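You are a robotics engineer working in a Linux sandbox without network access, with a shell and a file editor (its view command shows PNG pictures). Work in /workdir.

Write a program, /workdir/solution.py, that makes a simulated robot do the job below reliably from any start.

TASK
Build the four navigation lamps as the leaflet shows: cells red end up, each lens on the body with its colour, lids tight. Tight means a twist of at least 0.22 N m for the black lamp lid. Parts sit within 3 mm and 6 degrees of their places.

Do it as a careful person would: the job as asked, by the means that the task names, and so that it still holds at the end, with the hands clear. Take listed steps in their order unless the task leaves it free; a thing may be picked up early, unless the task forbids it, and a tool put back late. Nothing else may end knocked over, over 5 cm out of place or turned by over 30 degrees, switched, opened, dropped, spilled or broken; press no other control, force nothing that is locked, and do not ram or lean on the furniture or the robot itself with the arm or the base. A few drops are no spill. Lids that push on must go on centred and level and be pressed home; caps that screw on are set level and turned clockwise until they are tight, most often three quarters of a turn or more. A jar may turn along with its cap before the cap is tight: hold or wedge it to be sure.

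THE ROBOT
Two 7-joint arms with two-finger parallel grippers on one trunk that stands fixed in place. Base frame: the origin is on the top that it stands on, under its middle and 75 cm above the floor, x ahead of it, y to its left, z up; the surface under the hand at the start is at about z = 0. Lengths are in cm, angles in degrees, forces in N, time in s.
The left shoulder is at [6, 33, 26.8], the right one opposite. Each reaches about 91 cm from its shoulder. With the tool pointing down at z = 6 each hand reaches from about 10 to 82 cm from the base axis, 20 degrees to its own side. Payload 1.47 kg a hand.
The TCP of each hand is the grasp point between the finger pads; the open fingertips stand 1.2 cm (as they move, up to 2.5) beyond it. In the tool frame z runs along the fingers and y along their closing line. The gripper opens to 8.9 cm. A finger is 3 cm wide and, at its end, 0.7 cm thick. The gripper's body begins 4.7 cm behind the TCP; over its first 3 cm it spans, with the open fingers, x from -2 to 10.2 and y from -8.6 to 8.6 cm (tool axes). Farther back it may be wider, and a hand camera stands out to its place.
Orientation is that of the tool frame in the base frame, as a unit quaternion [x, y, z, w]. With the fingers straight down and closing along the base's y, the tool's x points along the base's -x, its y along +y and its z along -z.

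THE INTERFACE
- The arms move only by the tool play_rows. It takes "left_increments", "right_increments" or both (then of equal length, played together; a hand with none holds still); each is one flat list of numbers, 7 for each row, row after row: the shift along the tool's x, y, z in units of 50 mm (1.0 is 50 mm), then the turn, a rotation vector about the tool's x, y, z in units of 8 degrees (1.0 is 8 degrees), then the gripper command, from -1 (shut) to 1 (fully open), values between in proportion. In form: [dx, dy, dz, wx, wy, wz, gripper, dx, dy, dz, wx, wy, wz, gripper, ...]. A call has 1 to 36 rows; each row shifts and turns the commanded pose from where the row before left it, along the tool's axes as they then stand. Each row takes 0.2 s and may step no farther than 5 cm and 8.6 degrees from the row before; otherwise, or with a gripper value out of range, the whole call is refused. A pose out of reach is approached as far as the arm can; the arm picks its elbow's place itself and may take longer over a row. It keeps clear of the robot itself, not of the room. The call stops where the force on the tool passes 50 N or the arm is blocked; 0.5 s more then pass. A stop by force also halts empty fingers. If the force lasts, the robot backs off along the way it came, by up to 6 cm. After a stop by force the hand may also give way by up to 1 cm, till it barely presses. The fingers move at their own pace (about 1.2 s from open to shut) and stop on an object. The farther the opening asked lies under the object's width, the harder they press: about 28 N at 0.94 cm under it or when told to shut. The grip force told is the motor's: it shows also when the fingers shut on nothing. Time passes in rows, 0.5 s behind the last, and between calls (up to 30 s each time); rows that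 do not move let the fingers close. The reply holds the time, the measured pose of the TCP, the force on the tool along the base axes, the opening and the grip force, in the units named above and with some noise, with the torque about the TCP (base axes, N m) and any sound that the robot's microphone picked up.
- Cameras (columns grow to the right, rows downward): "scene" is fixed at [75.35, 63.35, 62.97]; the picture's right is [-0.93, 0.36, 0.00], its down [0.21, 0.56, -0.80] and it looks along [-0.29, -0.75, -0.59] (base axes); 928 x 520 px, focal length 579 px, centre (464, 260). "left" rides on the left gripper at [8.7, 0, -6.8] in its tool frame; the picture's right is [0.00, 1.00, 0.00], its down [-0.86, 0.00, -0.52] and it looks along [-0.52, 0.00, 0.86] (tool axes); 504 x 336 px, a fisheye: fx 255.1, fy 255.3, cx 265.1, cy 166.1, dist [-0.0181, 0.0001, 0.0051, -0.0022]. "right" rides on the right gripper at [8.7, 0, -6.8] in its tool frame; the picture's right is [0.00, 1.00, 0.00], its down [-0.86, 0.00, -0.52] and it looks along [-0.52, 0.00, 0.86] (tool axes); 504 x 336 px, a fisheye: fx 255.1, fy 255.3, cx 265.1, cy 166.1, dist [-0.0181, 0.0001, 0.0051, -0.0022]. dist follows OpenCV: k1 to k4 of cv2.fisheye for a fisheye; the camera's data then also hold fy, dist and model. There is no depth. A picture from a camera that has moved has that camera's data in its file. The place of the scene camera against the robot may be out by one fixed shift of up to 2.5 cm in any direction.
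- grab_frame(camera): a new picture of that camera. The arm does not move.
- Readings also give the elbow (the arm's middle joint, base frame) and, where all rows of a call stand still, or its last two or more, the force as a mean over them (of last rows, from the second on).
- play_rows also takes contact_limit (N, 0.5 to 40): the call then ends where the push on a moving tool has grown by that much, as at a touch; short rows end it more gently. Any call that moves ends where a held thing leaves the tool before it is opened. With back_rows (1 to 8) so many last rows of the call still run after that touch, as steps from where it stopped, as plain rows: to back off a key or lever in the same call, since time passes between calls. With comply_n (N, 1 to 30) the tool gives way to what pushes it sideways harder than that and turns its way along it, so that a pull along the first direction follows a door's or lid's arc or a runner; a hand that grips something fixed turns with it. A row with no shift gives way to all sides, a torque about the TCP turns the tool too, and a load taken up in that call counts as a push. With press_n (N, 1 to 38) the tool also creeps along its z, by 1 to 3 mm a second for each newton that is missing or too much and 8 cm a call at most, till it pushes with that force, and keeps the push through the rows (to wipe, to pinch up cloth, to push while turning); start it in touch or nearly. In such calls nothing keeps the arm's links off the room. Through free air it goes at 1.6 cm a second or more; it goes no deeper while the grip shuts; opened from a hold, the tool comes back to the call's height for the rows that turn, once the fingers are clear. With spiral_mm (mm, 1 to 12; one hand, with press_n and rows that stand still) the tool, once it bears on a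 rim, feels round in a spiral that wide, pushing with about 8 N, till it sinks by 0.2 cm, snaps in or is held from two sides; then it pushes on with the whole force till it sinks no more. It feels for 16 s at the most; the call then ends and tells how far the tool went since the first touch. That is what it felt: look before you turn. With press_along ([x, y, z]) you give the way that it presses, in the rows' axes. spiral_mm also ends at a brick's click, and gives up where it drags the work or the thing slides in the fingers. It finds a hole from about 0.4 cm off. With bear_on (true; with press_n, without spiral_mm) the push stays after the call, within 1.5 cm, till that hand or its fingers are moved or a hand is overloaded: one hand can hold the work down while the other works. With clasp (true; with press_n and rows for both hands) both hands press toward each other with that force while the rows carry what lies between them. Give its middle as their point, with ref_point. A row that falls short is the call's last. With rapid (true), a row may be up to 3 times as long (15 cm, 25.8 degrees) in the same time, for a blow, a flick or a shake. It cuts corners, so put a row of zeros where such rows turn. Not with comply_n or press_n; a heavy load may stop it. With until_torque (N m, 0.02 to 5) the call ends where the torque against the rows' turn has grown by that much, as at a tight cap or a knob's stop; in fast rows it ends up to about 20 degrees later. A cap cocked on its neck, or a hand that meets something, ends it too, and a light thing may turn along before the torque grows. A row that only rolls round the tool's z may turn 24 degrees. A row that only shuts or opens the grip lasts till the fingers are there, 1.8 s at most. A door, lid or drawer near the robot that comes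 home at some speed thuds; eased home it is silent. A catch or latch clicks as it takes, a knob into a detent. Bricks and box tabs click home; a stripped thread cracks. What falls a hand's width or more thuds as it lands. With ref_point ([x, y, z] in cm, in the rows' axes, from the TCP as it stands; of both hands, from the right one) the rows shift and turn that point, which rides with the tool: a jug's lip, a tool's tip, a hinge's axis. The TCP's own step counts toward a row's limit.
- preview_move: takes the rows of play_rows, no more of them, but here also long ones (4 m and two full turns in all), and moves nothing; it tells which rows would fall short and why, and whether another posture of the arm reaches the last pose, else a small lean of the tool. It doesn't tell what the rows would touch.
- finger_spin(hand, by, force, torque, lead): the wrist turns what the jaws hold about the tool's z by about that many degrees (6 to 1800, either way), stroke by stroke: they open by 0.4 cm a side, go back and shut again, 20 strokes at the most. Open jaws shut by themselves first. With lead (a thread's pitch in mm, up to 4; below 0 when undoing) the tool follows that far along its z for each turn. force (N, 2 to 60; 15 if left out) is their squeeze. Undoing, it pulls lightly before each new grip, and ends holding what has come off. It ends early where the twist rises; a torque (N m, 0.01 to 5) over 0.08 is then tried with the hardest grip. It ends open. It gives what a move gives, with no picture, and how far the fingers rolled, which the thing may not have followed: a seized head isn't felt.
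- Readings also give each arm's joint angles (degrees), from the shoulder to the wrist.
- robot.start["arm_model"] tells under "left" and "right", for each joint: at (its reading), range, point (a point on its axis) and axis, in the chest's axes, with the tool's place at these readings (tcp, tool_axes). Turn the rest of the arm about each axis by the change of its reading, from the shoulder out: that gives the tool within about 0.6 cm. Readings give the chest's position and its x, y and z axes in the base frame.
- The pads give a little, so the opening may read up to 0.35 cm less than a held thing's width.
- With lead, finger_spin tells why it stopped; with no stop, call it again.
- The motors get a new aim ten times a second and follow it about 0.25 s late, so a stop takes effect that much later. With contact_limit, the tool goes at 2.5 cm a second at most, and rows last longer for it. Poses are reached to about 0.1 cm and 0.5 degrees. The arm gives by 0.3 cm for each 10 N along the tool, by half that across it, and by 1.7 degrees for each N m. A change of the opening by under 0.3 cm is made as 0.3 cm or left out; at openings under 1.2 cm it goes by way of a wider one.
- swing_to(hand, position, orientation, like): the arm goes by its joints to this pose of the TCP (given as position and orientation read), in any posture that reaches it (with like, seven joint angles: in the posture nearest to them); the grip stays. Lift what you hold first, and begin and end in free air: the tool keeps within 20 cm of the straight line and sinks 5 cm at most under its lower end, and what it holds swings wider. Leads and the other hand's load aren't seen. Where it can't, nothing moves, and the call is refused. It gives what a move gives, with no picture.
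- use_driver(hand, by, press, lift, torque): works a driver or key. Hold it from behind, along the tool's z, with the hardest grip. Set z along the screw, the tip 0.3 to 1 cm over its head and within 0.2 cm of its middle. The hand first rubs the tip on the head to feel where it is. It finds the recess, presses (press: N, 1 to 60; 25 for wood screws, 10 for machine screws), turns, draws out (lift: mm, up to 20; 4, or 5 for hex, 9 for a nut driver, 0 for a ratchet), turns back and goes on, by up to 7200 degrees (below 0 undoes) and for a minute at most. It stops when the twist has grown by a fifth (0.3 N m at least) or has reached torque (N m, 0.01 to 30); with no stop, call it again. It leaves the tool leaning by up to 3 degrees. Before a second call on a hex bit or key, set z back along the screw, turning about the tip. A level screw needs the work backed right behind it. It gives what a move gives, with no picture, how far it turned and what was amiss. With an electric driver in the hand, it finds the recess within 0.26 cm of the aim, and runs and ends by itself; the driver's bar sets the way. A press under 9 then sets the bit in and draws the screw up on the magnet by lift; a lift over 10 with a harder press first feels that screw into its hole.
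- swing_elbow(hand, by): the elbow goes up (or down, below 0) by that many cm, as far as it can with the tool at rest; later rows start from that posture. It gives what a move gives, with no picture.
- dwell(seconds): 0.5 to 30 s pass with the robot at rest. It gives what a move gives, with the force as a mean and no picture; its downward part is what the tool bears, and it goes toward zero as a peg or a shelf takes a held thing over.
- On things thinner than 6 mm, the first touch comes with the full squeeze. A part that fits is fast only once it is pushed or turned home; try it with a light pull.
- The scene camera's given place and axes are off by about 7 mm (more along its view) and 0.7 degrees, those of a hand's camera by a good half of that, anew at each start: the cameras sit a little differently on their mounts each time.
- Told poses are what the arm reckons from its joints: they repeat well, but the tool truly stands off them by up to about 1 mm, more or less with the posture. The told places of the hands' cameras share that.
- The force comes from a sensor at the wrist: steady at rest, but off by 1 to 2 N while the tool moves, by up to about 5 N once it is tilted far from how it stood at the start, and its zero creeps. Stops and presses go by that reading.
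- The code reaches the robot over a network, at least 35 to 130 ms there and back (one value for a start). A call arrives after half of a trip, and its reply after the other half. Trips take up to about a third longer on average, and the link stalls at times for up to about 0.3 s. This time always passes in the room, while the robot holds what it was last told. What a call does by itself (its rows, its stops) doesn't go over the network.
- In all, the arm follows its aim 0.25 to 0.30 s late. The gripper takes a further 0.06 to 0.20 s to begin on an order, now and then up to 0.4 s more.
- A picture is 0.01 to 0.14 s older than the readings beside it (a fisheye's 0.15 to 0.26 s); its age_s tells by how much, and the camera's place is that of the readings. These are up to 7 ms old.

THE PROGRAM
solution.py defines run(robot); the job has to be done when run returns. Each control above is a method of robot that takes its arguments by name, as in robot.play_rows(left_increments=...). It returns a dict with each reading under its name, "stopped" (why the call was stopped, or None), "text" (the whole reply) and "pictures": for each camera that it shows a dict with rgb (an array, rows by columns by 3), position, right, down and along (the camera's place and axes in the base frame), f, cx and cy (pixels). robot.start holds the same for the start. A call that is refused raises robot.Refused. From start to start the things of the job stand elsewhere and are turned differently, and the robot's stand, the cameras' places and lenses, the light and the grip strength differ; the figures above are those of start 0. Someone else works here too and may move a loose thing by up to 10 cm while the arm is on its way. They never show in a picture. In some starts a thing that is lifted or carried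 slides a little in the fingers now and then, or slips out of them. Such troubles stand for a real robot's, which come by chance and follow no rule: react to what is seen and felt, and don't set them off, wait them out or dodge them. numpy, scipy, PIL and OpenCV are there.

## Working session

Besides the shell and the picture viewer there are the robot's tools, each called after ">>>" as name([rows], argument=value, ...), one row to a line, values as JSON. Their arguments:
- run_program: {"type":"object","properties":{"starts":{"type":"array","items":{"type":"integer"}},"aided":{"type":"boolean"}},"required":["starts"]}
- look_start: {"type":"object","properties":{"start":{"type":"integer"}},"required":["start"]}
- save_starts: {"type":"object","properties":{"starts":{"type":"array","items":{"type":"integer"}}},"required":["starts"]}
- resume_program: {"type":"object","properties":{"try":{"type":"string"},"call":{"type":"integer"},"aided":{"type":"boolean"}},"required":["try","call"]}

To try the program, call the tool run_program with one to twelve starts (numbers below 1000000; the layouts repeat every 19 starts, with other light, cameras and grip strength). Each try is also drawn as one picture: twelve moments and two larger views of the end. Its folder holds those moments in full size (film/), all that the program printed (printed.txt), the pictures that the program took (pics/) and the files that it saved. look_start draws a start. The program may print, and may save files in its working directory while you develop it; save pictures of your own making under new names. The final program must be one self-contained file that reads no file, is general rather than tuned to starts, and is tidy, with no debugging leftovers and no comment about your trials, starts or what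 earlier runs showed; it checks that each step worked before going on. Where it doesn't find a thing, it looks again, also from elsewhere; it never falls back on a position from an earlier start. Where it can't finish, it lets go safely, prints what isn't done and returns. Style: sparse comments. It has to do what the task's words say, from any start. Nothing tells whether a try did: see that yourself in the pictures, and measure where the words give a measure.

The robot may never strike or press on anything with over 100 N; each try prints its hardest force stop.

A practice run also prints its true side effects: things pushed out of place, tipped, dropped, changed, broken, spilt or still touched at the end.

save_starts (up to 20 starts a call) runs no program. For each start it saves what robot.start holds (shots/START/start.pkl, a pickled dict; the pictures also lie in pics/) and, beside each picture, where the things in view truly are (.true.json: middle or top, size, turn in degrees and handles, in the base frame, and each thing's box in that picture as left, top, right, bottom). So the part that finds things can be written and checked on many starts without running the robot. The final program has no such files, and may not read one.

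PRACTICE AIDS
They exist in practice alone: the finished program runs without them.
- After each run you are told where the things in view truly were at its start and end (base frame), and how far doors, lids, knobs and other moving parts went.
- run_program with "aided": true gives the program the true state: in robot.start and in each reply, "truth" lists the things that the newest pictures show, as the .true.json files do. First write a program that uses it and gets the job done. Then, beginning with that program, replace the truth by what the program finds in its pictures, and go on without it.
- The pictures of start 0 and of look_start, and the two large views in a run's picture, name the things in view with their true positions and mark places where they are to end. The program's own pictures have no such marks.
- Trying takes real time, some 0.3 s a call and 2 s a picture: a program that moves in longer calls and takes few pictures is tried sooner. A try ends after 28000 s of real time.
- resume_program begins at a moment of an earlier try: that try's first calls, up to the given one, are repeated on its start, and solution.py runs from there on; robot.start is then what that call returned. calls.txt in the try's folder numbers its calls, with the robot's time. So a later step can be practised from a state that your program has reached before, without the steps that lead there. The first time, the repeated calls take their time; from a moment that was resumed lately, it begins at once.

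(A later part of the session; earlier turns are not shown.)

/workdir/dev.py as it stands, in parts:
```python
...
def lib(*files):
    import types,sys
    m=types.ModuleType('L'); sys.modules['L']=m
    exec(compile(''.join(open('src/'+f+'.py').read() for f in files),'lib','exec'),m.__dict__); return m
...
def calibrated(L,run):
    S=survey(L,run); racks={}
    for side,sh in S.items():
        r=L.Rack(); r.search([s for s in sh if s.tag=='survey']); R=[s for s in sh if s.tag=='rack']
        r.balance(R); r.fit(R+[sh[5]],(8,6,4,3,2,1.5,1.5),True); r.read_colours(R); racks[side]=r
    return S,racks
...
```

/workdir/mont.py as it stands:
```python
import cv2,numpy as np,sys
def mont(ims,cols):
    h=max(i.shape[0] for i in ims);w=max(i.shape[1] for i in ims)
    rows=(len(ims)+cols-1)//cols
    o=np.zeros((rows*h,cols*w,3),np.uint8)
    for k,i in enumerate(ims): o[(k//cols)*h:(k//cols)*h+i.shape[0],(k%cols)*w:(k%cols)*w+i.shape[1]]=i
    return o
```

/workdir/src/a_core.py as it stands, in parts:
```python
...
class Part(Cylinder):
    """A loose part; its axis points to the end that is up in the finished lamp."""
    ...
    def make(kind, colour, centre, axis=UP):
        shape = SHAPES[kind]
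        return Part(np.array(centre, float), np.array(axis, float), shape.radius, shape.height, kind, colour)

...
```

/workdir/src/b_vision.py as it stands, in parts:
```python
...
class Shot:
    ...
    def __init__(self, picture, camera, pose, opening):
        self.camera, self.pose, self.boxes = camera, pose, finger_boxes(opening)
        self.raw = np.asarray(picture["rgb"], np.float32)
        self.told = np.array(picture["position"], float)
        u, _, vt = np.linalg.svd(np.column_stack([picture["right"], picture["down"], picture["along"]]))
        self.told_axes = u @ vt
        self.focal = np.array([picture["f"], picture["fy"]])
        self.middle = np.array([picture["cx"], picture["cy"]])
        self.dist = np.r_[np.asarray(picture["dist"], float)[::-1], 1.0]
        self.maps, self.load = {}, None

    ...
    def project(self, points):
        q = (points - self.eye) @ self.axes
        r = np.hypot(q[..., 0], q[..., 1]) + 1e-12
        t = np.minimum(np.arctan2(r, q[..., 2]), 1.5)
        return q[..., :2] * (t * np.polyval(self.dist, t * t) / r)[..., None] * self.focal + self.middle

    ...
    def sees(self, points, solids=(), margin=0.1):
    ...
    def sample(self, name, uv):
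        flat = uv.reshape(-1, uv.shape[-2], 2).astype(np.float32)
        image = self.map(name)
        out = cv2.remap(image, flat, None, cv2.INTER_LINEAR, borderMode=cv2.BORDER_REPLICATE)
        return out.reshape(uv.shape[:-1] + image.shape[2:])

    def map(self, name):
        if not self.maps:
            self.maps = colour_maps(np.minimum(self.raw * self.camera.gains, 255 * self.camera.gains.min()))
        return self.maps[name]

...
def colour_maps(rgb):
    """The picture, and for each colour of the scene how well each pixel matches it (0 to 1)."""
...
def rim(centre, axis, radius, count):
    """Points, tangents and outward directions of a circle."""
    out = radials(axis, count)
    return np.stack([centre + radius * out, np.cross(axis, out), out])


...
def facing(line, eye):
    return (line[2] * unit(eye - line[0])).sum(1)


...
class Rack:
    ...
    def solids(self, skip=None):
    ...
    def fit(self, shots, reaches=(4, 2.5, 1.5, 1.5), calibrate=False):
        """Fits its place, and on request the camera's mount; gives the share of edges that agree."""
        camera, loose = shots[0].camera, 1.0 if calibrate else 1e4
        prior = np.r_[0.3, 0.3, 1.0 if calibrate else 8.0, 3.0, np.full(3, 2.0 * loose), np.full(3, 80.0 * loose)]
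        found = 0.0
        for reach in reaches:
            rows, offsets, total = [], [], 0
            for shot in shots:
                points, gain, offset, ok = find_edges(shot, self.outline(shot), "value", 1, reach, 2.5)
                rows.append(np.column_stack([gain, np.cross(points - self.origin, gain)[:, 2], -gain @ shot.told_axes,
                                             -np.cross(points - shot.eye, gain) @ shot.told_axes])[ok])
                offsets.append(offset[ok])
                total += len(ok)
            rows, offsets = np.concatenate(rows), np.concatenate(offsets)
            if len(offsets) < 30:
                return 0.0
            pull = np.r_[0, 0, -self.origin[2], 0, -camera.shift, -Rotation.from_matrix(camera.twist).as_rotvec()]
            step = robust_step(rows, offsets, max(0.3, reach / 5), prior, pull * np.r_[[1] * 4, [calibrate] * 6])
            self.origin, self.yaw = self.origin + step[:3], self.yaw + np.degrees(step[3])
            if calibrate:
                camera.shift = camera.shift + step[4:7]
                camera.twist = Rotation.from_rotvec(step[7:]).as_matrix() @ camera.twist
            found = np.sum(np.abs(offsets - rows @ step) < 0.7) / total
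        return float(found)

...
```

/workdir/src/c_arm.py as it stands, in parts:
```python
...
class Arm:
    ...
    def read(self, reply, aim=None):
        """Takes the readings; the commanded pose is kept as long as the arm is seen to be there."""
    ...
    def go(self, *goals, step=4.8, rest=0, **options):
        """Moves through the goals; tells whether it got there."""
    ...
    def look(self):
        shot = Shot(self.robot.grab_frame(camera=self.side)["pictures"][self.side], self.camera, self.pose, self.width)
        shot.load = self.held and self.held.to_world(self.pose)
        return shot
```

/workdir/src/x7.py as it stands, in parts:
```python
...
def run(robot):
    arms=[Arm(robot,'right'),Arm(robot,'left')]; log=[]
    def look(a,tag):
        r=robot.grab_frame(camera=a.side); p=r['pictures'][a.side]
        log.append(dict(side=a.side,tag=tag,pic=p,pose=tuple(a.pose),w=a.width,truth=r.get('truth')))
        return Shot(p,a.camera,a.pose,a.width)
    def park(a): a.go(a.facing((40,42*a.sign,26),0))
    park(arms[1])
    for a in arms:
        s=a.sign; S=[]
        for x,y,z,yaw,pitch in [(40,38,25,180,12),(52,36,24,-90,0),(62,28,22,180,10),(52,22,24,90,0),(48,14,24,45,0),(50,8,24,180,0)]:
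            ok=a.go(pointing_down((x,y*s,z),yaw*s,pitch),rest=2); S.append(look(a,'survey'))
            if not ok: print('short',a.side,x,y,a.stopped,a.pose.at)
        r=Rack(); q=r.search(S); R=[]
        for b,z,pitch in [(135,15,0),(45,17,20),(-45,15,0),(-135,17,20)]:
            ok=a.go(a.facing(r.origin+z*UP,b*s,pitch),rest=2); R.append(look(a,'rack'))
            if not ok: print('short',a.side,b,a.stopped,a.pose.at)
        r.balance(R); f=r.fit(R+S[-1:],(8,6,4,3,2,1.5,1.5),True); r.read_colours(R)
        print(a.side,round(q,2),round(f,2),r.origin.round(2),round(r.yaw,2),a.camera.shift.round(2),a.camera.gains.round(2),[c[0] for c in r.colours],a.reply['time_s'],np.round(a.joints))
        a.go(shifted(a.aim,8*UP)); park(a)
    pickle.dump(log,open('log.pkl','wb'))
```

View /workdir/v/a.png

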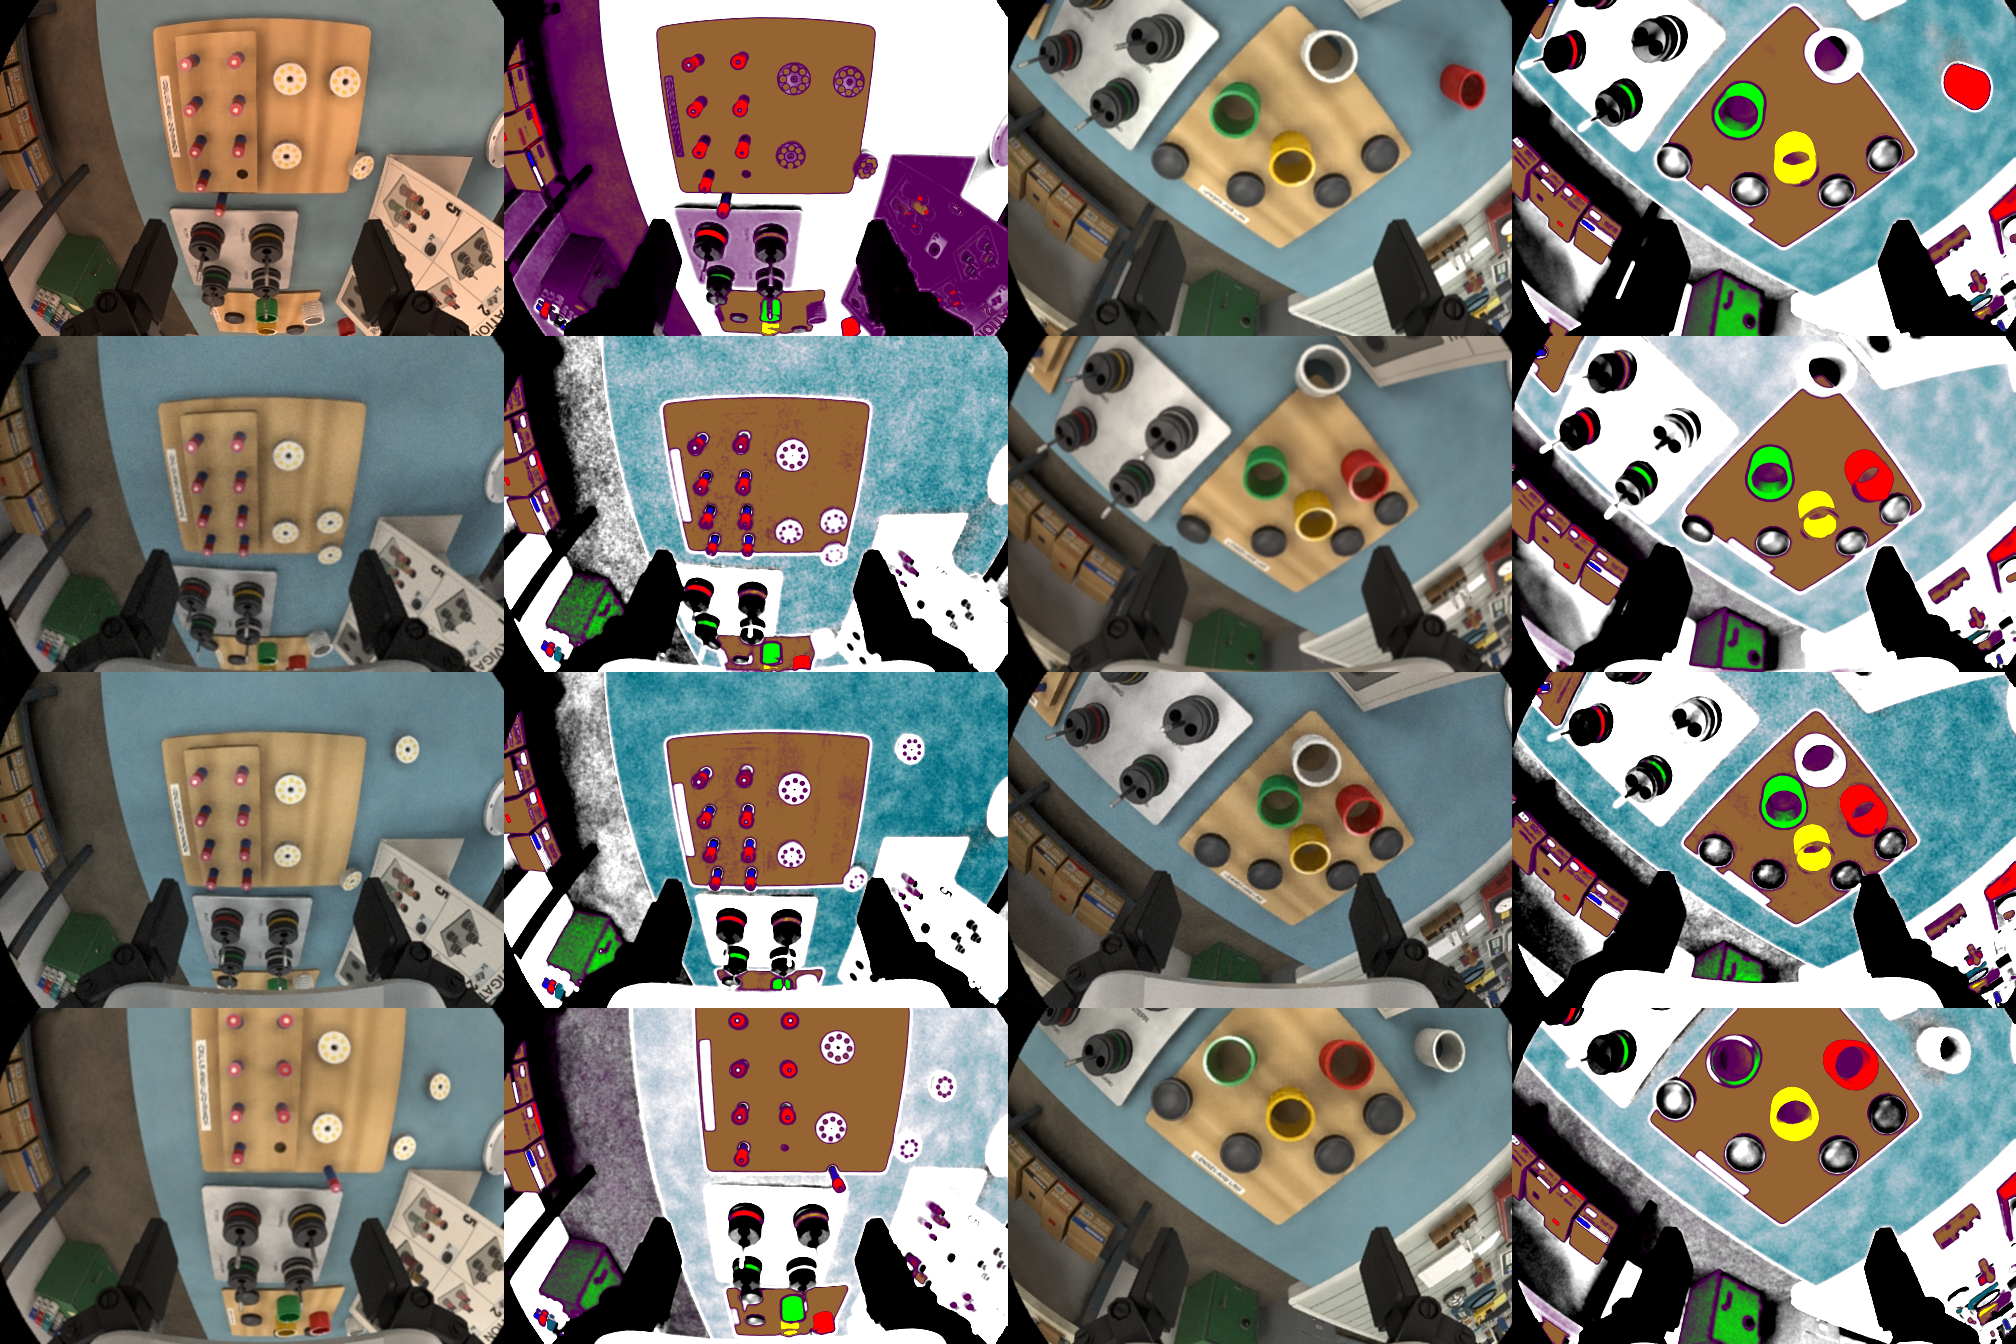

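```bash
cd /workdir && python - <<'E'
s=open('src/b_vision.py').read()
s=s.replace("""        if not self.maps:
            self.maps = colour_maps(np.minimum(self.raw * self.camera.gains, 255 * self.camera.gains.min()))
""","""        if self.gains is not self.camera.gains:
            self.gains = self.camera.gains
            self.maps = colour_maps(np.minimum(self.raw * self.gains, 255 * self.gains.min()))
""").replace("self.maps, self.load = {}, None","self.maps = self.gains = self.load = None").replace("""        for shot in shots:
            shot.maps = {}
""","")
open('src/b_vision.py','w').write(s)
s=open('src/x7.py').read()
s=s.replace("    def park(a): a.go(a.facing((40,42*a.sign,26),0))","""    def park(a): a.go(a.facing((40,42*a.sign,26),0))
    def el(a): return '%d/%d'%(a.joints[2],a.reply[a.side+'_elbow'][2])""")
s=s.replace("s=a.sign; S=[]","s=a.sign; S=[]; E=[el(a)]; park(a); E.append(el(a)); t=a.reply['time_s']; a.read(robot.swing_elbow(hand=a.side,by=30),a.aim); E.append(el(a)+' dt %.1f'%(a.reply['time_s']-t))")
s=s.replace("S.append(look(a,'survey'))","S.append(look(a,'survey')); E.append(el(a))").replace("R.append(look(a,'rack'))","R.append(look(a,'rack')); E.append(el(a))")
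s=s.replace("[(135,15,0),(45,17,20),(-45,15,0),(-135,17,20)]","[(110,15,0),(35,17,20),(-35,15,-15),(-110,15,0)]").replace("(48,14,24,45,0)","(48,14,24,60,0)")
s=s.replace("np.round(a.joints))","E)")
open('src/x7.py','w').write(s)
E
cat src/a_core.py src/b_vision.py src/c_arm.py src/x7.py > solution.py; python -c "import solution"
```

```text
(no output)
```

>>> run_program(starts=[105,108,100,118,106,115], aided=true)

```text
start 105: the program ran to its end; ended at 92 s after 49 calls; force stops 0; side effects: none; picture: runs/013_start105/film.png
truly, at the start (base frame, cm): lamp rack middle [56.0, 7.5, 5.5], turned 90.0 degrees; blue cell middle [60.0, -26.5, 3.4], turned 90.0 degrees; blue cell middle [69.1, -20.7, 2.5], turned -170.0 degrees; blue cell middle [68.6, -16.0, 0.7], turned 88.0 degrees; blue cell middle [60.0, -11.5, 3.4], turned 90.0 degrees; blue cell middle [55.0, -26.5, 3.4], turned 90.0 degrees; blue cell middle [55.0, -21.5, 3.4], turned 90.0 degrees; blue cell middle [55.0, -16.5, 3.4], turned 90.0 degrees; blue cell middle [57.6, -7.8, 3.4], turned 33.0 degrees; white led ring middle [49.2, -24.0, 1.6], turned 90.0 degrees; white led ring middle [48.4, -12.3, 1.6], turned -175.0 degrees; white led ring middle [30.7, -24.2, 0.7], turned 114.0 degrees; white led ring middle [34.1, -18.0, 0.7], turned 89.0 degrees; yellow lens middle [51.5, 35.0, 3.2], turned 90.0 degrees; white lens middle [43.0, 26.2, 3.2], turned 90.0 degrees; red lens middle [43.0, 35.0, 3.2], turned 90.0 degrees
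truly, at the end (base frame, cm): lamp rack middle [56.0, 7.5, 5.5], turned 90.0 degrees; blue cell middle [60.0, -26.5, 3.4], turned 90.0 degrees; blue cell middle [69.1, -20.7, 2.5], turned -170.0 degrees; blue cell middle [68.6, -16.0, 0.7], turned 88.0 degrees; blue cell middle [60.0, -11.5, 3.4], turned 90.0 degrees; blue cell middle [55.0, -26.5, 3.4], turned 90.0 degrees; blue cell middle [55.0, -21.5, 3.4], turned 90.0 degrees; blue cell middle [55.0, -16.5, 3.4], turned 90.0 degrees; blue cell middle [57.6, -7.8, 3.4], turned 33.0 degrees; white led ring middle [49.2, -24.0, 1.6], turned 90.0 degrees; white led ring middle [48.4, -12.3, 1.6], turned -175.0 degrees; white led ring middle [30.7, -24.2, 0.7], turned 114.0 degrees; white led ring middle [34.1, -18.0, 0.7], turned 89.0 degrees; yellow lens middle [51.5, 35.0, 3.2], turned 90.0 degrees; white lens middle [43.0, 26.2, 3.2], turned 90.0 degrees; red lens middle [43.0, 35.0, 3.2], turned 90.0 degrees
right 0.66 0.94 [5.548e+01 7.630e+00 4.000e-02] 90.01 [0.22 0.07 0.33] [0.99 1.   1.02] ['r', 'y', 'g', 'w'] 45.2 ['-5/56', '-6/55', '-6/55 dt 0.9', '-6/53', '9/56', '15/54', '22/56', '26/56', '26/55', '18/46', '24/50', '32/37', '52/43']
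left 0.77 0.94 [5.538e+01 7.520e+00 2.000e-02] 90.37 [ 0.56  0.1  -0.7 ] [1.01 1.   1.02] ['r', 'y', 'g', 'w'] 86.2 ['-28/54', '-28/54', '-21/55 dt 1.0', '-19/53', '-7/56', '0/54', '7/56', '12/56', '13/55', '4/52', '9/54', '19/48', '34/51']

start 108: the program ran to its end; ended at 94 s after 49 calls; force stops 0; side effects: none; picture: runs/013_start108/film.png
truly, at the start (base frame, cm): lamp rack middle [51.7, -3.3, 5.5], turned 93.0 degrees; blue cell middle [55.0, -36.5, 3.4], turned 90.0 degrees; blue cell middle [64.1, -30.0, 0.7], turned 91.0 degrees; blue cell middle [55.0, -26.5, 3.4], turned 90.0 degrees; blue cell middle [55.0, -21.5, 3.4], turned 90.0 degrees; blue cell middle [50.0, -36.5, 3.4], turned 90.0 degrees; blue cell middle [50.0, -31.5, 3.4], turned 90.0 degrees; blue cell middle [50.0, -26.5, 3.4], turned 90.0 degrees; blue cell middle [50.0, -21.5, 3.4], turned 90.0 degrees; white led ring middle [44.2, -34.0, 1.6], turned 90.0 degrees; white led ring middle [45.2, -22.1, 1.6], turned -67.0 degrees; white led ring middle [27.1, -35.0, 0.7], turned 104.0 degrees; white led ring middle [37.6, -21.1, 1.6], turned -33.0 degrees; yellow lens middle [46.5, 25.0, 3.2], turned 90.0 degrees; white lens middle [38.0, 16.2, 3.2], turned 90.0 degrees; red lens middle [38.0, 25.0, 3.2], turned 90.0 degrees
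truly, at the end (base frame, cm): lamp rack middle [51.7, -3.3, 5.5], turned 93.0 degrees; blue cell middle [55.0, -36.5, 3.4], turned 90.0 degrees; blue cell middle [64.1, -30.0, 0.7], turned 91.0 degrees; blue cell middle [55.0, -26.5, 3.4], turned 90.0 degrees; blue cell middle [55.0, -21.5, 3.4], turned 90.0 degrees; blue cell middle [50.0, -36.5, 3.4], turned 90.0 degrees; blue cell middle [50.0, -31.5, 3.4], turned 90.0 degrees; blue cell middle [50.0, -26.5, 3.4], turned 90.0 degrees; blue cell middle [50.0, -21.5, 3.4], turned 90.0 degrees; white led ring middle [44.2, -34.0, 1.6], turned 90.0 degrees; white led ring middle [45.2, -22.1, 1.6], turned -67.0 degrees; white led ring middle [27.1, -35.0, 0.7], turned 104.0 degrees; white led ring middle [37.6, -21.1, 1.6], turned -33.0 degrees; yellow lens middle [46.5, 25.0, 3.2], turned 90.0 degrees; white lens middle [38.0, 16.2, 3.2], turned 90.0 degrees; red lens middle [38.0, 25.0, 3.2], turned 90.0 degrees
right 0.67 0.94 [51.13 -3.29  0.07] 93.57 [-0.09  0.1   0.42] [0.99 1.   1.05] ['r', 'y', 'g', 'w'] 46.4 ['-46/52', '-29/54', '-22/55 dt 1.0', '-20/52', '-8/56', '-1/54', '6/56', '11/56', '12/55', '7/53', '11/55', '20/50', '35/52']
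left 0.72 0.93 [51.17 -3.35 -0.11] 93.41 [ 0.01 -0.13 -0.14] [0.95 1.   1.07] ['r', 'y', 'g', 'w'] 87.6 ['-17/55', '-17/55', '-17/55 dt 0.9', '-15/53', '-2/56', '4/54', '11/56', '16/56', '17/55', '11/50', '17/53', '27/46', '44/49']

start 100: the program ran to its end; ended at 95 s after 49 calls; force stops 0; side effects: none; picture: runs/013_start100/film.png
truly, at the start (base frame, cm): lamp rack middle [57.6, 7.2, 5.5], turned -177.0 degrees; blue cell middle [69.7, -17.6, 2.5], turned -164.0 degrees; blue cell middle [60.0, -21.5, 3.4], turned 90.0 degrees; blue cell middle [66.6, -18.8, 2.5], turned -79.0 degrees; blue cell middle [60.0, -11.5, 3.4], turned 90.0 degrees; blue cell middle [55.0, -26.5, 3.4], turned 90.0 degrees; blue cell middle [55.0, -21.5, 3.4], turned 90.0 degrees; blue cell middle [55.0, -16.5, 3.4], turned 90.0 degrees; blue cell middle [55.0, -11.5, 3.4], turned 90.0 degrees; white led ring middle [49.2, -24.0, 1.6], turned 90.0 degrees; white led ring middle [49.2, -10.8, 1.6], turned 141.0 degrees; white led ring middle [42.7, -24.0, 1.6], turned 90.0 degrees; white led ring middle [33.8, -25.8, 0.7], turned 80.0 degrees; yellow lens middle [51.5, 35.0, 3.2], turned 90.0 degrees; white lens middle [40.1, 24.2, 3.2], turned 77.0 degrees; red lens middle [20.8, 35.5, 2.3], turned -58.0 degrees
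truly, at the end (base frame, cm): lamp rack middle [57.6, 7.2, 5.5], turned -177.0 degrees; blue cell middle [69.7, -17.6, 2.5], turned -164.0 degrees; blue cell middle [60.0, -21.5, 3.4], turned 90.0 degrees; blue cell middle [66.6, -18.8, 2.5], turned -79.0 degrees; blue cell middle [60.0, -11.5, 3.4], turned 90.0 degrees; blue cell middle [55.0, -26.5, 3.4], turned 90.0 degrees; blue cell middle [55.0, -21.5, 3.4], turned 90.0 degrees; blue cell middle [55.0, -16.5, 3.4], turned 90.0 degrees; blue cell middle [55.0, -11.5, 3.4], turned 90.0 degrees; white led ring middle [49.2, -24.0, 1.6], turned 90.0 degrees; white led ring middle [49.2, -10.8, 1.6], turned 141.0 degrees; white led ring middle [42.7, -24.0, 1.6], turned 90.0 degrees; white led ring middle [33.8, -25.8, 0.7], turned 80.0 degrees; yellow lens middle [51.5, 35.0, 3.2], turned 90.0 degrees; white lens middle [40.1, 24.2, 3.2], turned 77.0 degrees; red lens middle [20.8, 35.5, 2.3], turned -58.0 degrees
right 0.67 0.92 [57.46  6.74 -0.  ] 2.91 [-0.17  0.15 -0.6 ] [0.98 1.   1.04] ['w', 'g', 'y', 'r'] 46.2 ['-10/56', '-9/55', '-9/55 dt 0.9', '-8/53', '6/56', '12/54', '19/56', '24/56', '24/55', '12/45', '21/50', '28/36', '47/43']
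left 0.76 0.95 [5.756e+01 6.650e+00 2.000e-02] 2.82 [0.11 0.28 0.66] [0.95 1.   1.06] ['w', 'g', 'y', 'r'] 88.3 ['-17/55', '-17/55', '-17/55 dt 0.9', '-15/53', '-2/56', '4/54', '11/56', '16/56', '17/55', '5/50', '11/53', '22/46', '39/49']

start 118: the program ran to its end; ended at 94 s after 49 calls; force stops 0; side effects: none; picture: runs/013_start118/film.png
truly, at the start (base frame, cm): lamp rack middle [56.7, -2.5, 5.5], turned 88.0 degrees; blue cell middle [69.6, -33.0, 2.5], turned 88.0 degrees; blue cell middle [70.6, -28.2, 2.5], turned 76.0 degrees; blue cell middle [66.5, -24.4, 2.5], turned -45.0 degrees; blue cell middle [59.5, -21.9, 3.4], turned 90.0 degrees; blue cell middle [54.5, -36.8, 3.4], turned 90.0 degrees; blue cell middle [54.5, -31.8, 3.4], turned 90.0 degrees; blue cell middle [54.5, -26.8, 3.4], turned 90.0 degrees; blue cell middle [54.5, -21.8, 3.4], turned 90.0 degrees; white led ring middle [48.7, -34.3, 1.6], turned 90.0 degrees; white led ring middle [49.5, -21.1, 1.6], turned 99.0 degrees; white led ring middle [30.8, -28.3, 0.7], turned 57.0 degrees; white led ring middle [42.0, -21.2, 1.6], turned 17.0 degrees; yellow lens middle [51.0, 24.7, 3.2], turned 90.0 degrees; white lens middle [42.5, 15.9, 3.2], turned 90.0 degrees; red lens middle [42.5, 24.7, 3.2], turned 90.0 degrees
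truly, at the end (base frame, cm): lamp rack middle [56.7, -2.5, 5.5], turned 88.0 degrees; blue cell middle [69.6, -33.0, 2.5], turned 88.0 degrees; blue cell middle [70.6, -28.2, 2.5], turned 76.0 degrees; blue cell middle [66.5, -24.4, 2.5], turned -45.0 degrees; blue cell middle [59.5, -21.9, 3.4], turned 90.0 degrees; blue cell middle [54.5, -36.8, 3.4], turned 90.0 degrees; blue cell middle [54.5, -31.8, 3.4], turned 90.0 degrees; blue cell middle [54.5, -26.8, 3.4], turned 90.0 degrees; blue cell middle [54.5, -21.8, 3.4], turned 90.0 degrees; white led ring middle [48.7, -34.3, 1.6], turned 90.0 degrees; white led ring middle [49.5, -21.1, 1.6], turned 99.0 degrees; white led ring middle [30.8, -28.3, 0.7], turned 57.0 degrees; white led ring middle [42.0, -21.2, 1.6], turned 17.0 degrees; yellow lens middle [51.0, 24.7, 3.2], turned 90.0 degrees; white lens middle [42.5, 15.9, 3.2], turned 90.0 degrees; red lens middle [42.5, 24.7, 3.2], turned 90.0 degrees
right 0.72 0.91 [ 5.615e+01 -2.590e+00  2.000e-02] 87.9 [0.31 0.2  0.67] [0.89 1.   1.08] ['r', 'y', 'g', 'w'] 46.2 ['-46/51', '-28/54', '-21/55 dt 1.1', '-19/52', '-7/56', '0/54', '7/56', '12/56', '13/55', '4/50', '10/53', '21/45', '38/49']
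left 0.65 0.95 [56.3  -2.46  0.11] 87.82 [-0.12  0.4   1.21] [0.96 1.   1.05] ['r', 'y', 'g', 'w'] 87.4 ['-16/55', '-16/55', '-16/55 dt 0.9', '-15/53', '-2/56', '4/54', '12/56', '17/56', '17/55', '8/48', '14/51', '24/41', '44/46']

start 106: the program ran to its end; ended at 95 s after 49 calls; force stops 0; side effects: none; picture: runs/013_start106/film.png
truly, at the start (base frame, cm): lamp rack middle [50.5, 2.3, 5.5], turned 89.0 degrees; blue cell middle [64.1, -29.5, 2.5], turned 125.0 degrees; blue cell middle [55.0, -26.5, 3.4], turned 90.0 degrees; blue cell middle [55.0, -21.5, 3.4], turned 90.0 degrees; blue cell middle [55.0, -16.5, 3.4], turned 90.0 degrees; blue cell middle [50.0, -31.5, 3.4], turned 90.0 degrees; blue cell middle [50.0, -26.5, 3.4], turned 90.0 degrees; blue cell middle [50.0, -21.5, 3.4], turned 90.0 degrees; blue cell middle [50.0, -16.5, 3.4], turned 90.0 degrees; white led ring middle [44.2, -29.0, 1.6], turned 90.0 degrees; white led ring middle [44.2, -19.0, 1.6], turned 90.0 degrees; white led ring middle [29.9, -34.2, 0.7], turned -30.0 degrees; white led ring middle [26.4, -27.2, 0.7], turned 42.0 degrees; yellow lens middle [46.5, 30.0, 3.2], turned 90.0 degrees; white lens middle [33.2, 18.1, 2.8], turned 146.0 degrees; red lens middle [38.0, 30.0, 3.2], turned 90.0 degrees
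truly, at the end (base frame, cm): lamp rack middle [50.5, 2.3, 5.5], turned 89.0 degrees; blue cell middle [64.1, -29.5, 2.5], turned 125.0 degrees; blue cell middle [55.0, -26.5, 3.4], turned 90.0 degrees; blue cell middle [55.0, -21.5, 3.4], turned 90.0 degrees; blue cell middle [55.0, -16.5, 3.4], turned 90.0 degrees; blue cell middle [50.0, -31.5, 3.4], turned 90.0 degrees; blue cell middle [50.0, -26.5, 3.4], turned 90.0 degrees; blue cell middle [50.0, -21.5, 3.4], turned 90.0 degrees; blue cell middle [50.0, -16.5, 3.4], turned 90.0 degrees; white led ring middle [44.2, -29.0, 1.6], turned 90.0 degrees; white led ring middle [44.2, -19.0, 1.6], turned 90.0 degrees; white led ring middle [29.9, -34.2, 0.7], turned -30.0 degrees; white led ring middle [26.4, -27.2, 0.7], turned 42.0 degrees; yellow lens middle [46.5, 30.0, 3.2], turned 90.0 degrees; white lens middle [33.2, 18.1, 2.8], turned 146.0 degrees; red lens middle [38.0, 30.0, 3.2], turned 90.0 degrees
right 0.56 0.95 [5.001e+01 2.220e+00 2.000e-02] 89.41 [ 0.18 -0.35 -0.01] [0.97 1.   1.05] ['r', 'y', 'g', 'w'] 46.7 ['-46/53', '-30/54', '-22/55 dt 1.1', '-19/53', '-8/56', '-1/54', '6/56', '11/56', '12/55', '8/51', '13/54', '23/48', '40/50']
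left 0.71 0.93 [50.04  2.33  0.18] 88.93 [-0.3   0.41  0.46] [0.95 1.   1.06] ['r', 'y', 'g', 'w'] 88.5 ['-17/55', '-16/55', '-16/55 dt 1.0', '-15/53', '-2/56', '4/54', '11/56', '16/56', '17/55', '11/53', '16/55', '25/50', '40/52']

start 115: the program ran to its end; ended at 97 s after 49 calls; force stops 0; side effects: none; picture: runs/013_start115/film.png
truly, at the start (base frame, cm): lamp rack middle [58.2, 2.8, 5.5], turned 94.0 degrees; blue cell middle [60.0, -31.5, 3.4], turned 90.0 degrees; blue cell middle [60.0, -26.5, 3.4], turned 90.0 degrees; blue cell middle [60.0, -21.5, 3.4], turned 90.0 degrees; blue cell middle [62.9, -13.2, 3.4], turned -131.0 degrees; blue cell middle [55.0, -31.5, 3.4], turned 90.0 degrees; blue cell middle [55.0, -26.5, 3.4], turned 90.0 degrees; blue cell middle [55.0, -21.5, 3.4], turned 90.0 degrees; blue cell middle [49.0, -13.0, 3.4], turned 95.0 degrees; white led ring middle [49.2, -29.0, 1.6], turned 90.0 degrees; white led ring middle [49.2, -19.0, 1.6], turned 90.0 degrees; white led ring middle [34.6, -24.7, 0.7], turned -30.0 degrees; white led ring middle [42.7, -19.0, 1.6], turned 90.0 degrees; yellow lens middle [51.5, 30.0, 3.2], turned 90.0 degrees; white lens middle [41.0, 21.3, 3.2], turned -6.0 degrees; red lens middle [34.4, 28.9, 2.3], turned -98.0 degrees
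truly, at the end (base frame, cm): lamp rack middle [58.2, 2.8, 5.5], turned 94.0 degrees; blue cell middle [60.0, -31.5, 3.4], turned 90.0 degrees; blue cell middle [60.0, -26.5, 3.4], turned 90.0 degrees; blue cell middle [60.0, -21.5, 3.4], turned 90.0 degrees; blue cell middle [62.9, -13.2, 3.4], turned -131.0 degrees; blue cell middle [55.0, -31.5, 3.4], turned 90.0 degrees; blue cell middle [55.0, -26.5, 3.4], turned 90.0 degrees; blue cell middle [55.0, -21.5, 3.4], turned 90.0 degrees; blue cell middle [49.0, -13.0, 3.4], turned 95.0 degrees; white led ring middle [49.2, -29.0, 1.6], turned 90.0 degrees; white led ring middle [49.2, -19.0, 1.6], turned 90.0 degrees; white led ring middle [34.6, -24.7, 0.7], turned -30.0 degrees; white led ring middle [42.7, -19.0, 1.6], turned 90.0 degrees; yellow lens middle [51.5, 30.0, 3.2], turned 90.0 degrees; white lens middle [41.0, 21.3, 3.2], turned -6.0 degrees; red lens middle [34.4, 28.9, 2.3], turned -98.0 degrees
right 0.65 0.94 [57.61  2.73  0.06] 94.1 [-0.01  0.46  0.67] [1.   1.   1.03] ['r', 'y', 'g', 'w'] 47.7 ['-49/54', '-30/54', '-23/55 dt 1.2', '-20/52', '-9/56', '-2/54', '5/56', '10/56', '11/55', '3/47', '9/51', '20/40', '37/45']
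left 0.78 0.94 [57.68  2.74  0.08] 94.08 [-0.09 -0.13  0.39] [0.98 1.   1.04] ['r', 'y', 'g', 'w'] 90.7 ['-9/55', '-9/55', '-9/55 dt 1.0', '-8/53', '5/56', '12/54', '19/56', '24/56', '23/55', '14/49', '20/52', '29/44', '49/47']
```

```bash
cd /workdir && cat > stats.py <<'E'
from dev import *
import glob
L=lib('a_core','b_vision')
def truth_parts(L,S):
    T={}
    for s in S['left']+S['right']:
        for t in s.truth or []: T[(t['name'],*t['centre'])]=t
    out=[]
    for t in T.values():
        n=t['name']
        if 'rack' in n: continue
        k='cell' if 'cell' in n else 'ring' if 'ring' in n else 'lens' if 'lens' in n else 'lid'
        p=L.Part.make(k,n.split()[0],t['centre']); p.tilt=t['tilt']; out.append(p)
    return out
if __name__=='__main__':
  for run in sorted(glob.glob('runs/01[23]_*')):
    S,racks=calibrated(L,run); P=truth_parts(L,S)
    pickle.dump({k:(v[0].camera.shift,v[0].camera.twist,v[0].camera.gains,racks[k].origin,racks[k].yaw,racks[k].colours) for k,v in S.items()},open(run+'/cal.pkl','wb'))
    for side in S:
        r=racks[side]; D={}
        def add(n,s,pts,skip=None):
            pts=pts[s.sees(pts,[q for q in P if q is not skip]+r.solids(),.3)]
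            if len(pts): D.setdefault(n,[]).append(s.sample('rgb',s.project(pts)[None])[0]+8)
        for s in S[side]:
            add('table',s,np.array([(x,y,0.) for x in (73,75) for y in range(-12,40,3)]+[(x,y,0) for x in (38,) for y in r.origin[1]+np.arange(-8,8)]))
            add('plate',s,r.origin+np.array([(x,y,1.) for x in range(-2,3) for y in range(-2,3)]))
            for p in P:
                if p.tilt or np.linalg.norm(p.centre-s.eye)>38: continue
                if p.kind=='ring': add('ring',s,L.rim(p.top,L.UP,.7,12)[0],p)
                if p.kind=='lens':
                    ln=L.rim(p.centre,L.UP,2.6,16); add(p.colour,s,ln[0][L.facing(ln,s.eye)>.3],p)
                    if p.centre[2]>3 and p.colour=='yellow': add('wood',s,L.rim(p.foot,L.UP,3.6,16)[0])
                if p.kind=='cell':
                    for n,z in (('cred',4.2),('cblue',2.7)):
                        ln=L.rim(p.foot+z*L.UP,L.UP,.7,12); add(n,s,ln[0][L.facing(ln,s.eye)>.4],p)
        tv=np.median(np.concatenate(D['table'])[:,1]); o=run[9:].ljust(9)+side[0]+' G%3d '%tv
        for n in ['table','plate','ring','white','wood','yellow','red','cred','cblue']:
            if n in D:
                c=np.concatenate(D[n]); o+='%s %+.2f %+.2f %.1f|'%(n[:2],*np.median(np.log(c[:,[0,2]]/c[:,1:2]),0),np.median(c.max(1))/tv)
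            else: o+=' '*18+'|'
        print(o)
E
python stats.py
```

```text
start102 l G140 ta -0.23 +0.08 1.1|pl +0.00 +0.00 1.4|ri +0.03 -0.05 1.6|wh +0.04 -0.07 1.2|wo +0.18 -0.34 1.3|ye +0.27 -1.69 1.2|re +1.22 -0.10 1.0|cr +1.16 -0.21 0.9|cb -0.21 +0.47 0.6|
start102 r G121 ta -0.22 +0.08 1.1|pl +0.00 -0.00 1.5|ri +0.00 -0.00 1.8|wh +0.05 -0.07 1.5|wo +0.18 -0.35 1.4|ye +0.28 -1.99 1.4|                  |cr +1.14 -0.27 1.0|cb -0.14 +0.44 0.7|
start103 l G133 ta -0.23 +0.08 1.1|pl +0.00 -0.00 1.5|ri +0.03 -0.06 1.7|                  |wo +0.18 -0.33 1.2|ye +0.28 -1.85 1.1|re +1.29 -0.31 1.0|cr +1.07 -0.14 0.9|cb -0.14 +0.42 0.6|
start103 r G123 ta -0.23 +0.08 1.1|pl -0.00 +0.00 1.4|ri +0.02 -0.05 1.7|                  |wo +0.17 -0.33 1.2|ye +0.29 -2.25 1.2|re +1.20 -0.57 0.9|cr +1.04 -0.13 0.9|cb -0.11 +0.42 0.6|
start16  l G 92 ta +0.07 -0.12 1.1|pl +0.00 -0.00 2.2|ri +0.01 -0.03 2.6|wh +0.01 -0.04 1.5|wo +0.18 -0.35 1.8|ye +0.28 -2.16 1.8|re +1.34 -0.49 1.5|cr +1.15 -0.26 1.4|cb -0.18 +0.45 1.0|
start16  r G100 ta -0.22 +0.07 1.1|pl -0.00 +0.00 1.9|ri +0.01 -0.03 2.3|                  |wo +0.18 -0.37 1.4|ye +0.27 -2.16 1.5|re +1.49 -0.59 1.3|cr +1.04 -0.14 1.2|cb -0.17 +0.43 0.8|
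start2   l G128 ta -0.23 +0.08 1.1|pl +0.00 -0.00 1.5|ri +0.02 -0.05 1.9|wh +0.02 -0.06 1.0|wo +0.19 -0.33 1.1|ye +0.29 -1.89 1.1|re +1.37 -0.23 0.9|cr +1.09 -0.24 0.9|cb -0.14 +0.43 0.6|
start2   r G137 ta -0.24 +0.08 1.1|pl -0.00 +0.00 1.4|ri +0.02 -0.05 1.7|wh +0.00 -0.03 1.3|wo +0.17 -0.35 1.0|ye +0.27 -2.16 1.0|re +1.32 -0.17 1.0|cr +1.03 -0.17 0.8|cb -0.15 +0.44 0.5|
start100 l G137 ta -0.23 +0.08 1.1|pl +0.00 -0.00 1.5|ri +0.02 -0.05 1.7|wh +0.01 -0.04 1.3|wo +0.18 -0.35 1.2|ye +0.27 -1.93 1.1|                  |cr +1.15 -0.25 0.9|cb -0.18 +0.45 0.6|
start100 r G124 ta -0.23 +0.08 1.1|pl -0.00 -0.00 1.3|ri +0.02 -0.05 1.6|                  |                  |                  |                  |cr +1.03 -0.10 0.9|cb -0.11 +0.42 0.6|
start105 l G133 ta -0.23 +0.07 1.1|pl -0.00 -0.00 1.6|ri +0.03 -0.06 1.8|wh +0.02 -0.05 1.3|wo +0.19 -0.34 1.2|ye +0.27 -1.90 1.1|re +1.33 -0.34 1.0|cr +1.13 -0.21 0.9|cb -0.23 +0.45 0.6|
start105 r G141 ta -0.23 +0.08 1.1|pl -0.00 +0.00 1.3|ri +0.02 -0.05 1.6|wh +0.03 -0.06 1.4|wo +0.17 -0.36 1.1|ye +0.28 -1.73 1.2|                  |cr +1.10 -0.18 0.9|cb -0.16 +0.43 0.6|
start106 l G 75 ta +0.06 -0.12 1.1|pl -0.00 -0.00 2.5|ri +0.02 -0.07 2.8|                  |wo +0.19 -0.34 1.8|ye +0.28 -1.79 1.7|re +1.29 -0.29 1.6|cr +1.14 -0.21 1.4|cb -0.17 +0.45 1.0|
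start106 r G 87 ta -0.10 -0.00 1.1|pl -0.00 +0.00 1.8|ri +0.02 -0.04 2.5|                  |wo +0.17 -0.37 1.6|ye +0.28 -1.73 1.5|                  |cr +1.10 -0.22 1.3|cb -0.16 +0.43 0.9|
start108 l G 83 ta +0.07 -0.13 1.1|pl +0.00 -0.00 2.4|ri +0.03 -0.07 2.6|wh +0.02 -0.05 1.8|wo +0.19 -0.34 1.9|ye +0.28 -1.92 1.8|re +1.28 -0.38 1.6|cr +1.13 -0.22 1.4|cb -0.17 +0.45 1.0|
start108 r G 98 ta -0.21 +0.07 1.1|pl -0.00 +0.00 1.8|ri +0.02 -0.04 2.3|wh +0.02 -0.04 1.6|wo +0.17 -0.36 1.5|ye +0.29 -1.64 1.4|                  |cr +1.14 -0.30 1.2|cb -0.17 +0.44 0.8|
start115 l G133 ta -0.23 +0.08 1.1|pl +0.00 -0.00 1.6|ri +0.03 -0.06 1.8|wh +0.04 -0.05 1.3|wo +0.18 -0.34 1.3|ye +0.28 -1.78 1.2|re +1.18 -0.26 1.0|cr +1.17 -0.19 1.0|cb -0.24 +0.48 0.7|
start115 r G128 ta -0.23 +0.08 1.1|pl +0.00 +0.00 1.3|ri +0.02 -0.04 1.7|wh +0.06 -0.09 1.2|wo +0.17 -0.34 1.3|ye +0.28 -1.77 1.3|                  |cr +1.13 -0.24 0.9|cb -0.17 +0.46 0.6|
start118 l G110 ta -0.22 +0.08 1.1|pl +0.00 -0.00 1.7|ri +0.03 -0.06 1.7|wh +0.02 -0.06 1.2|wo +0.19 -0.34 1.3|ye +0.29 -1.78 1.2|re +1.27 -0.34 1.0|cr +1.18 -0.23 1.0|cb -0.22 +0.48 0.7|
start118 r G104 ta -0.23 +0.09 1.1|pl -0.00 +0.00 1.6|ri +0.02 -0.05 1.9|wh +0.02 -0.06 1.2|wo +0.19 -0.35 1.2|ye +0.28 -1.61 1.2|                  |cr +0.99 -0.05 1.0|cb -0.14 +0.43 0.7|
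```

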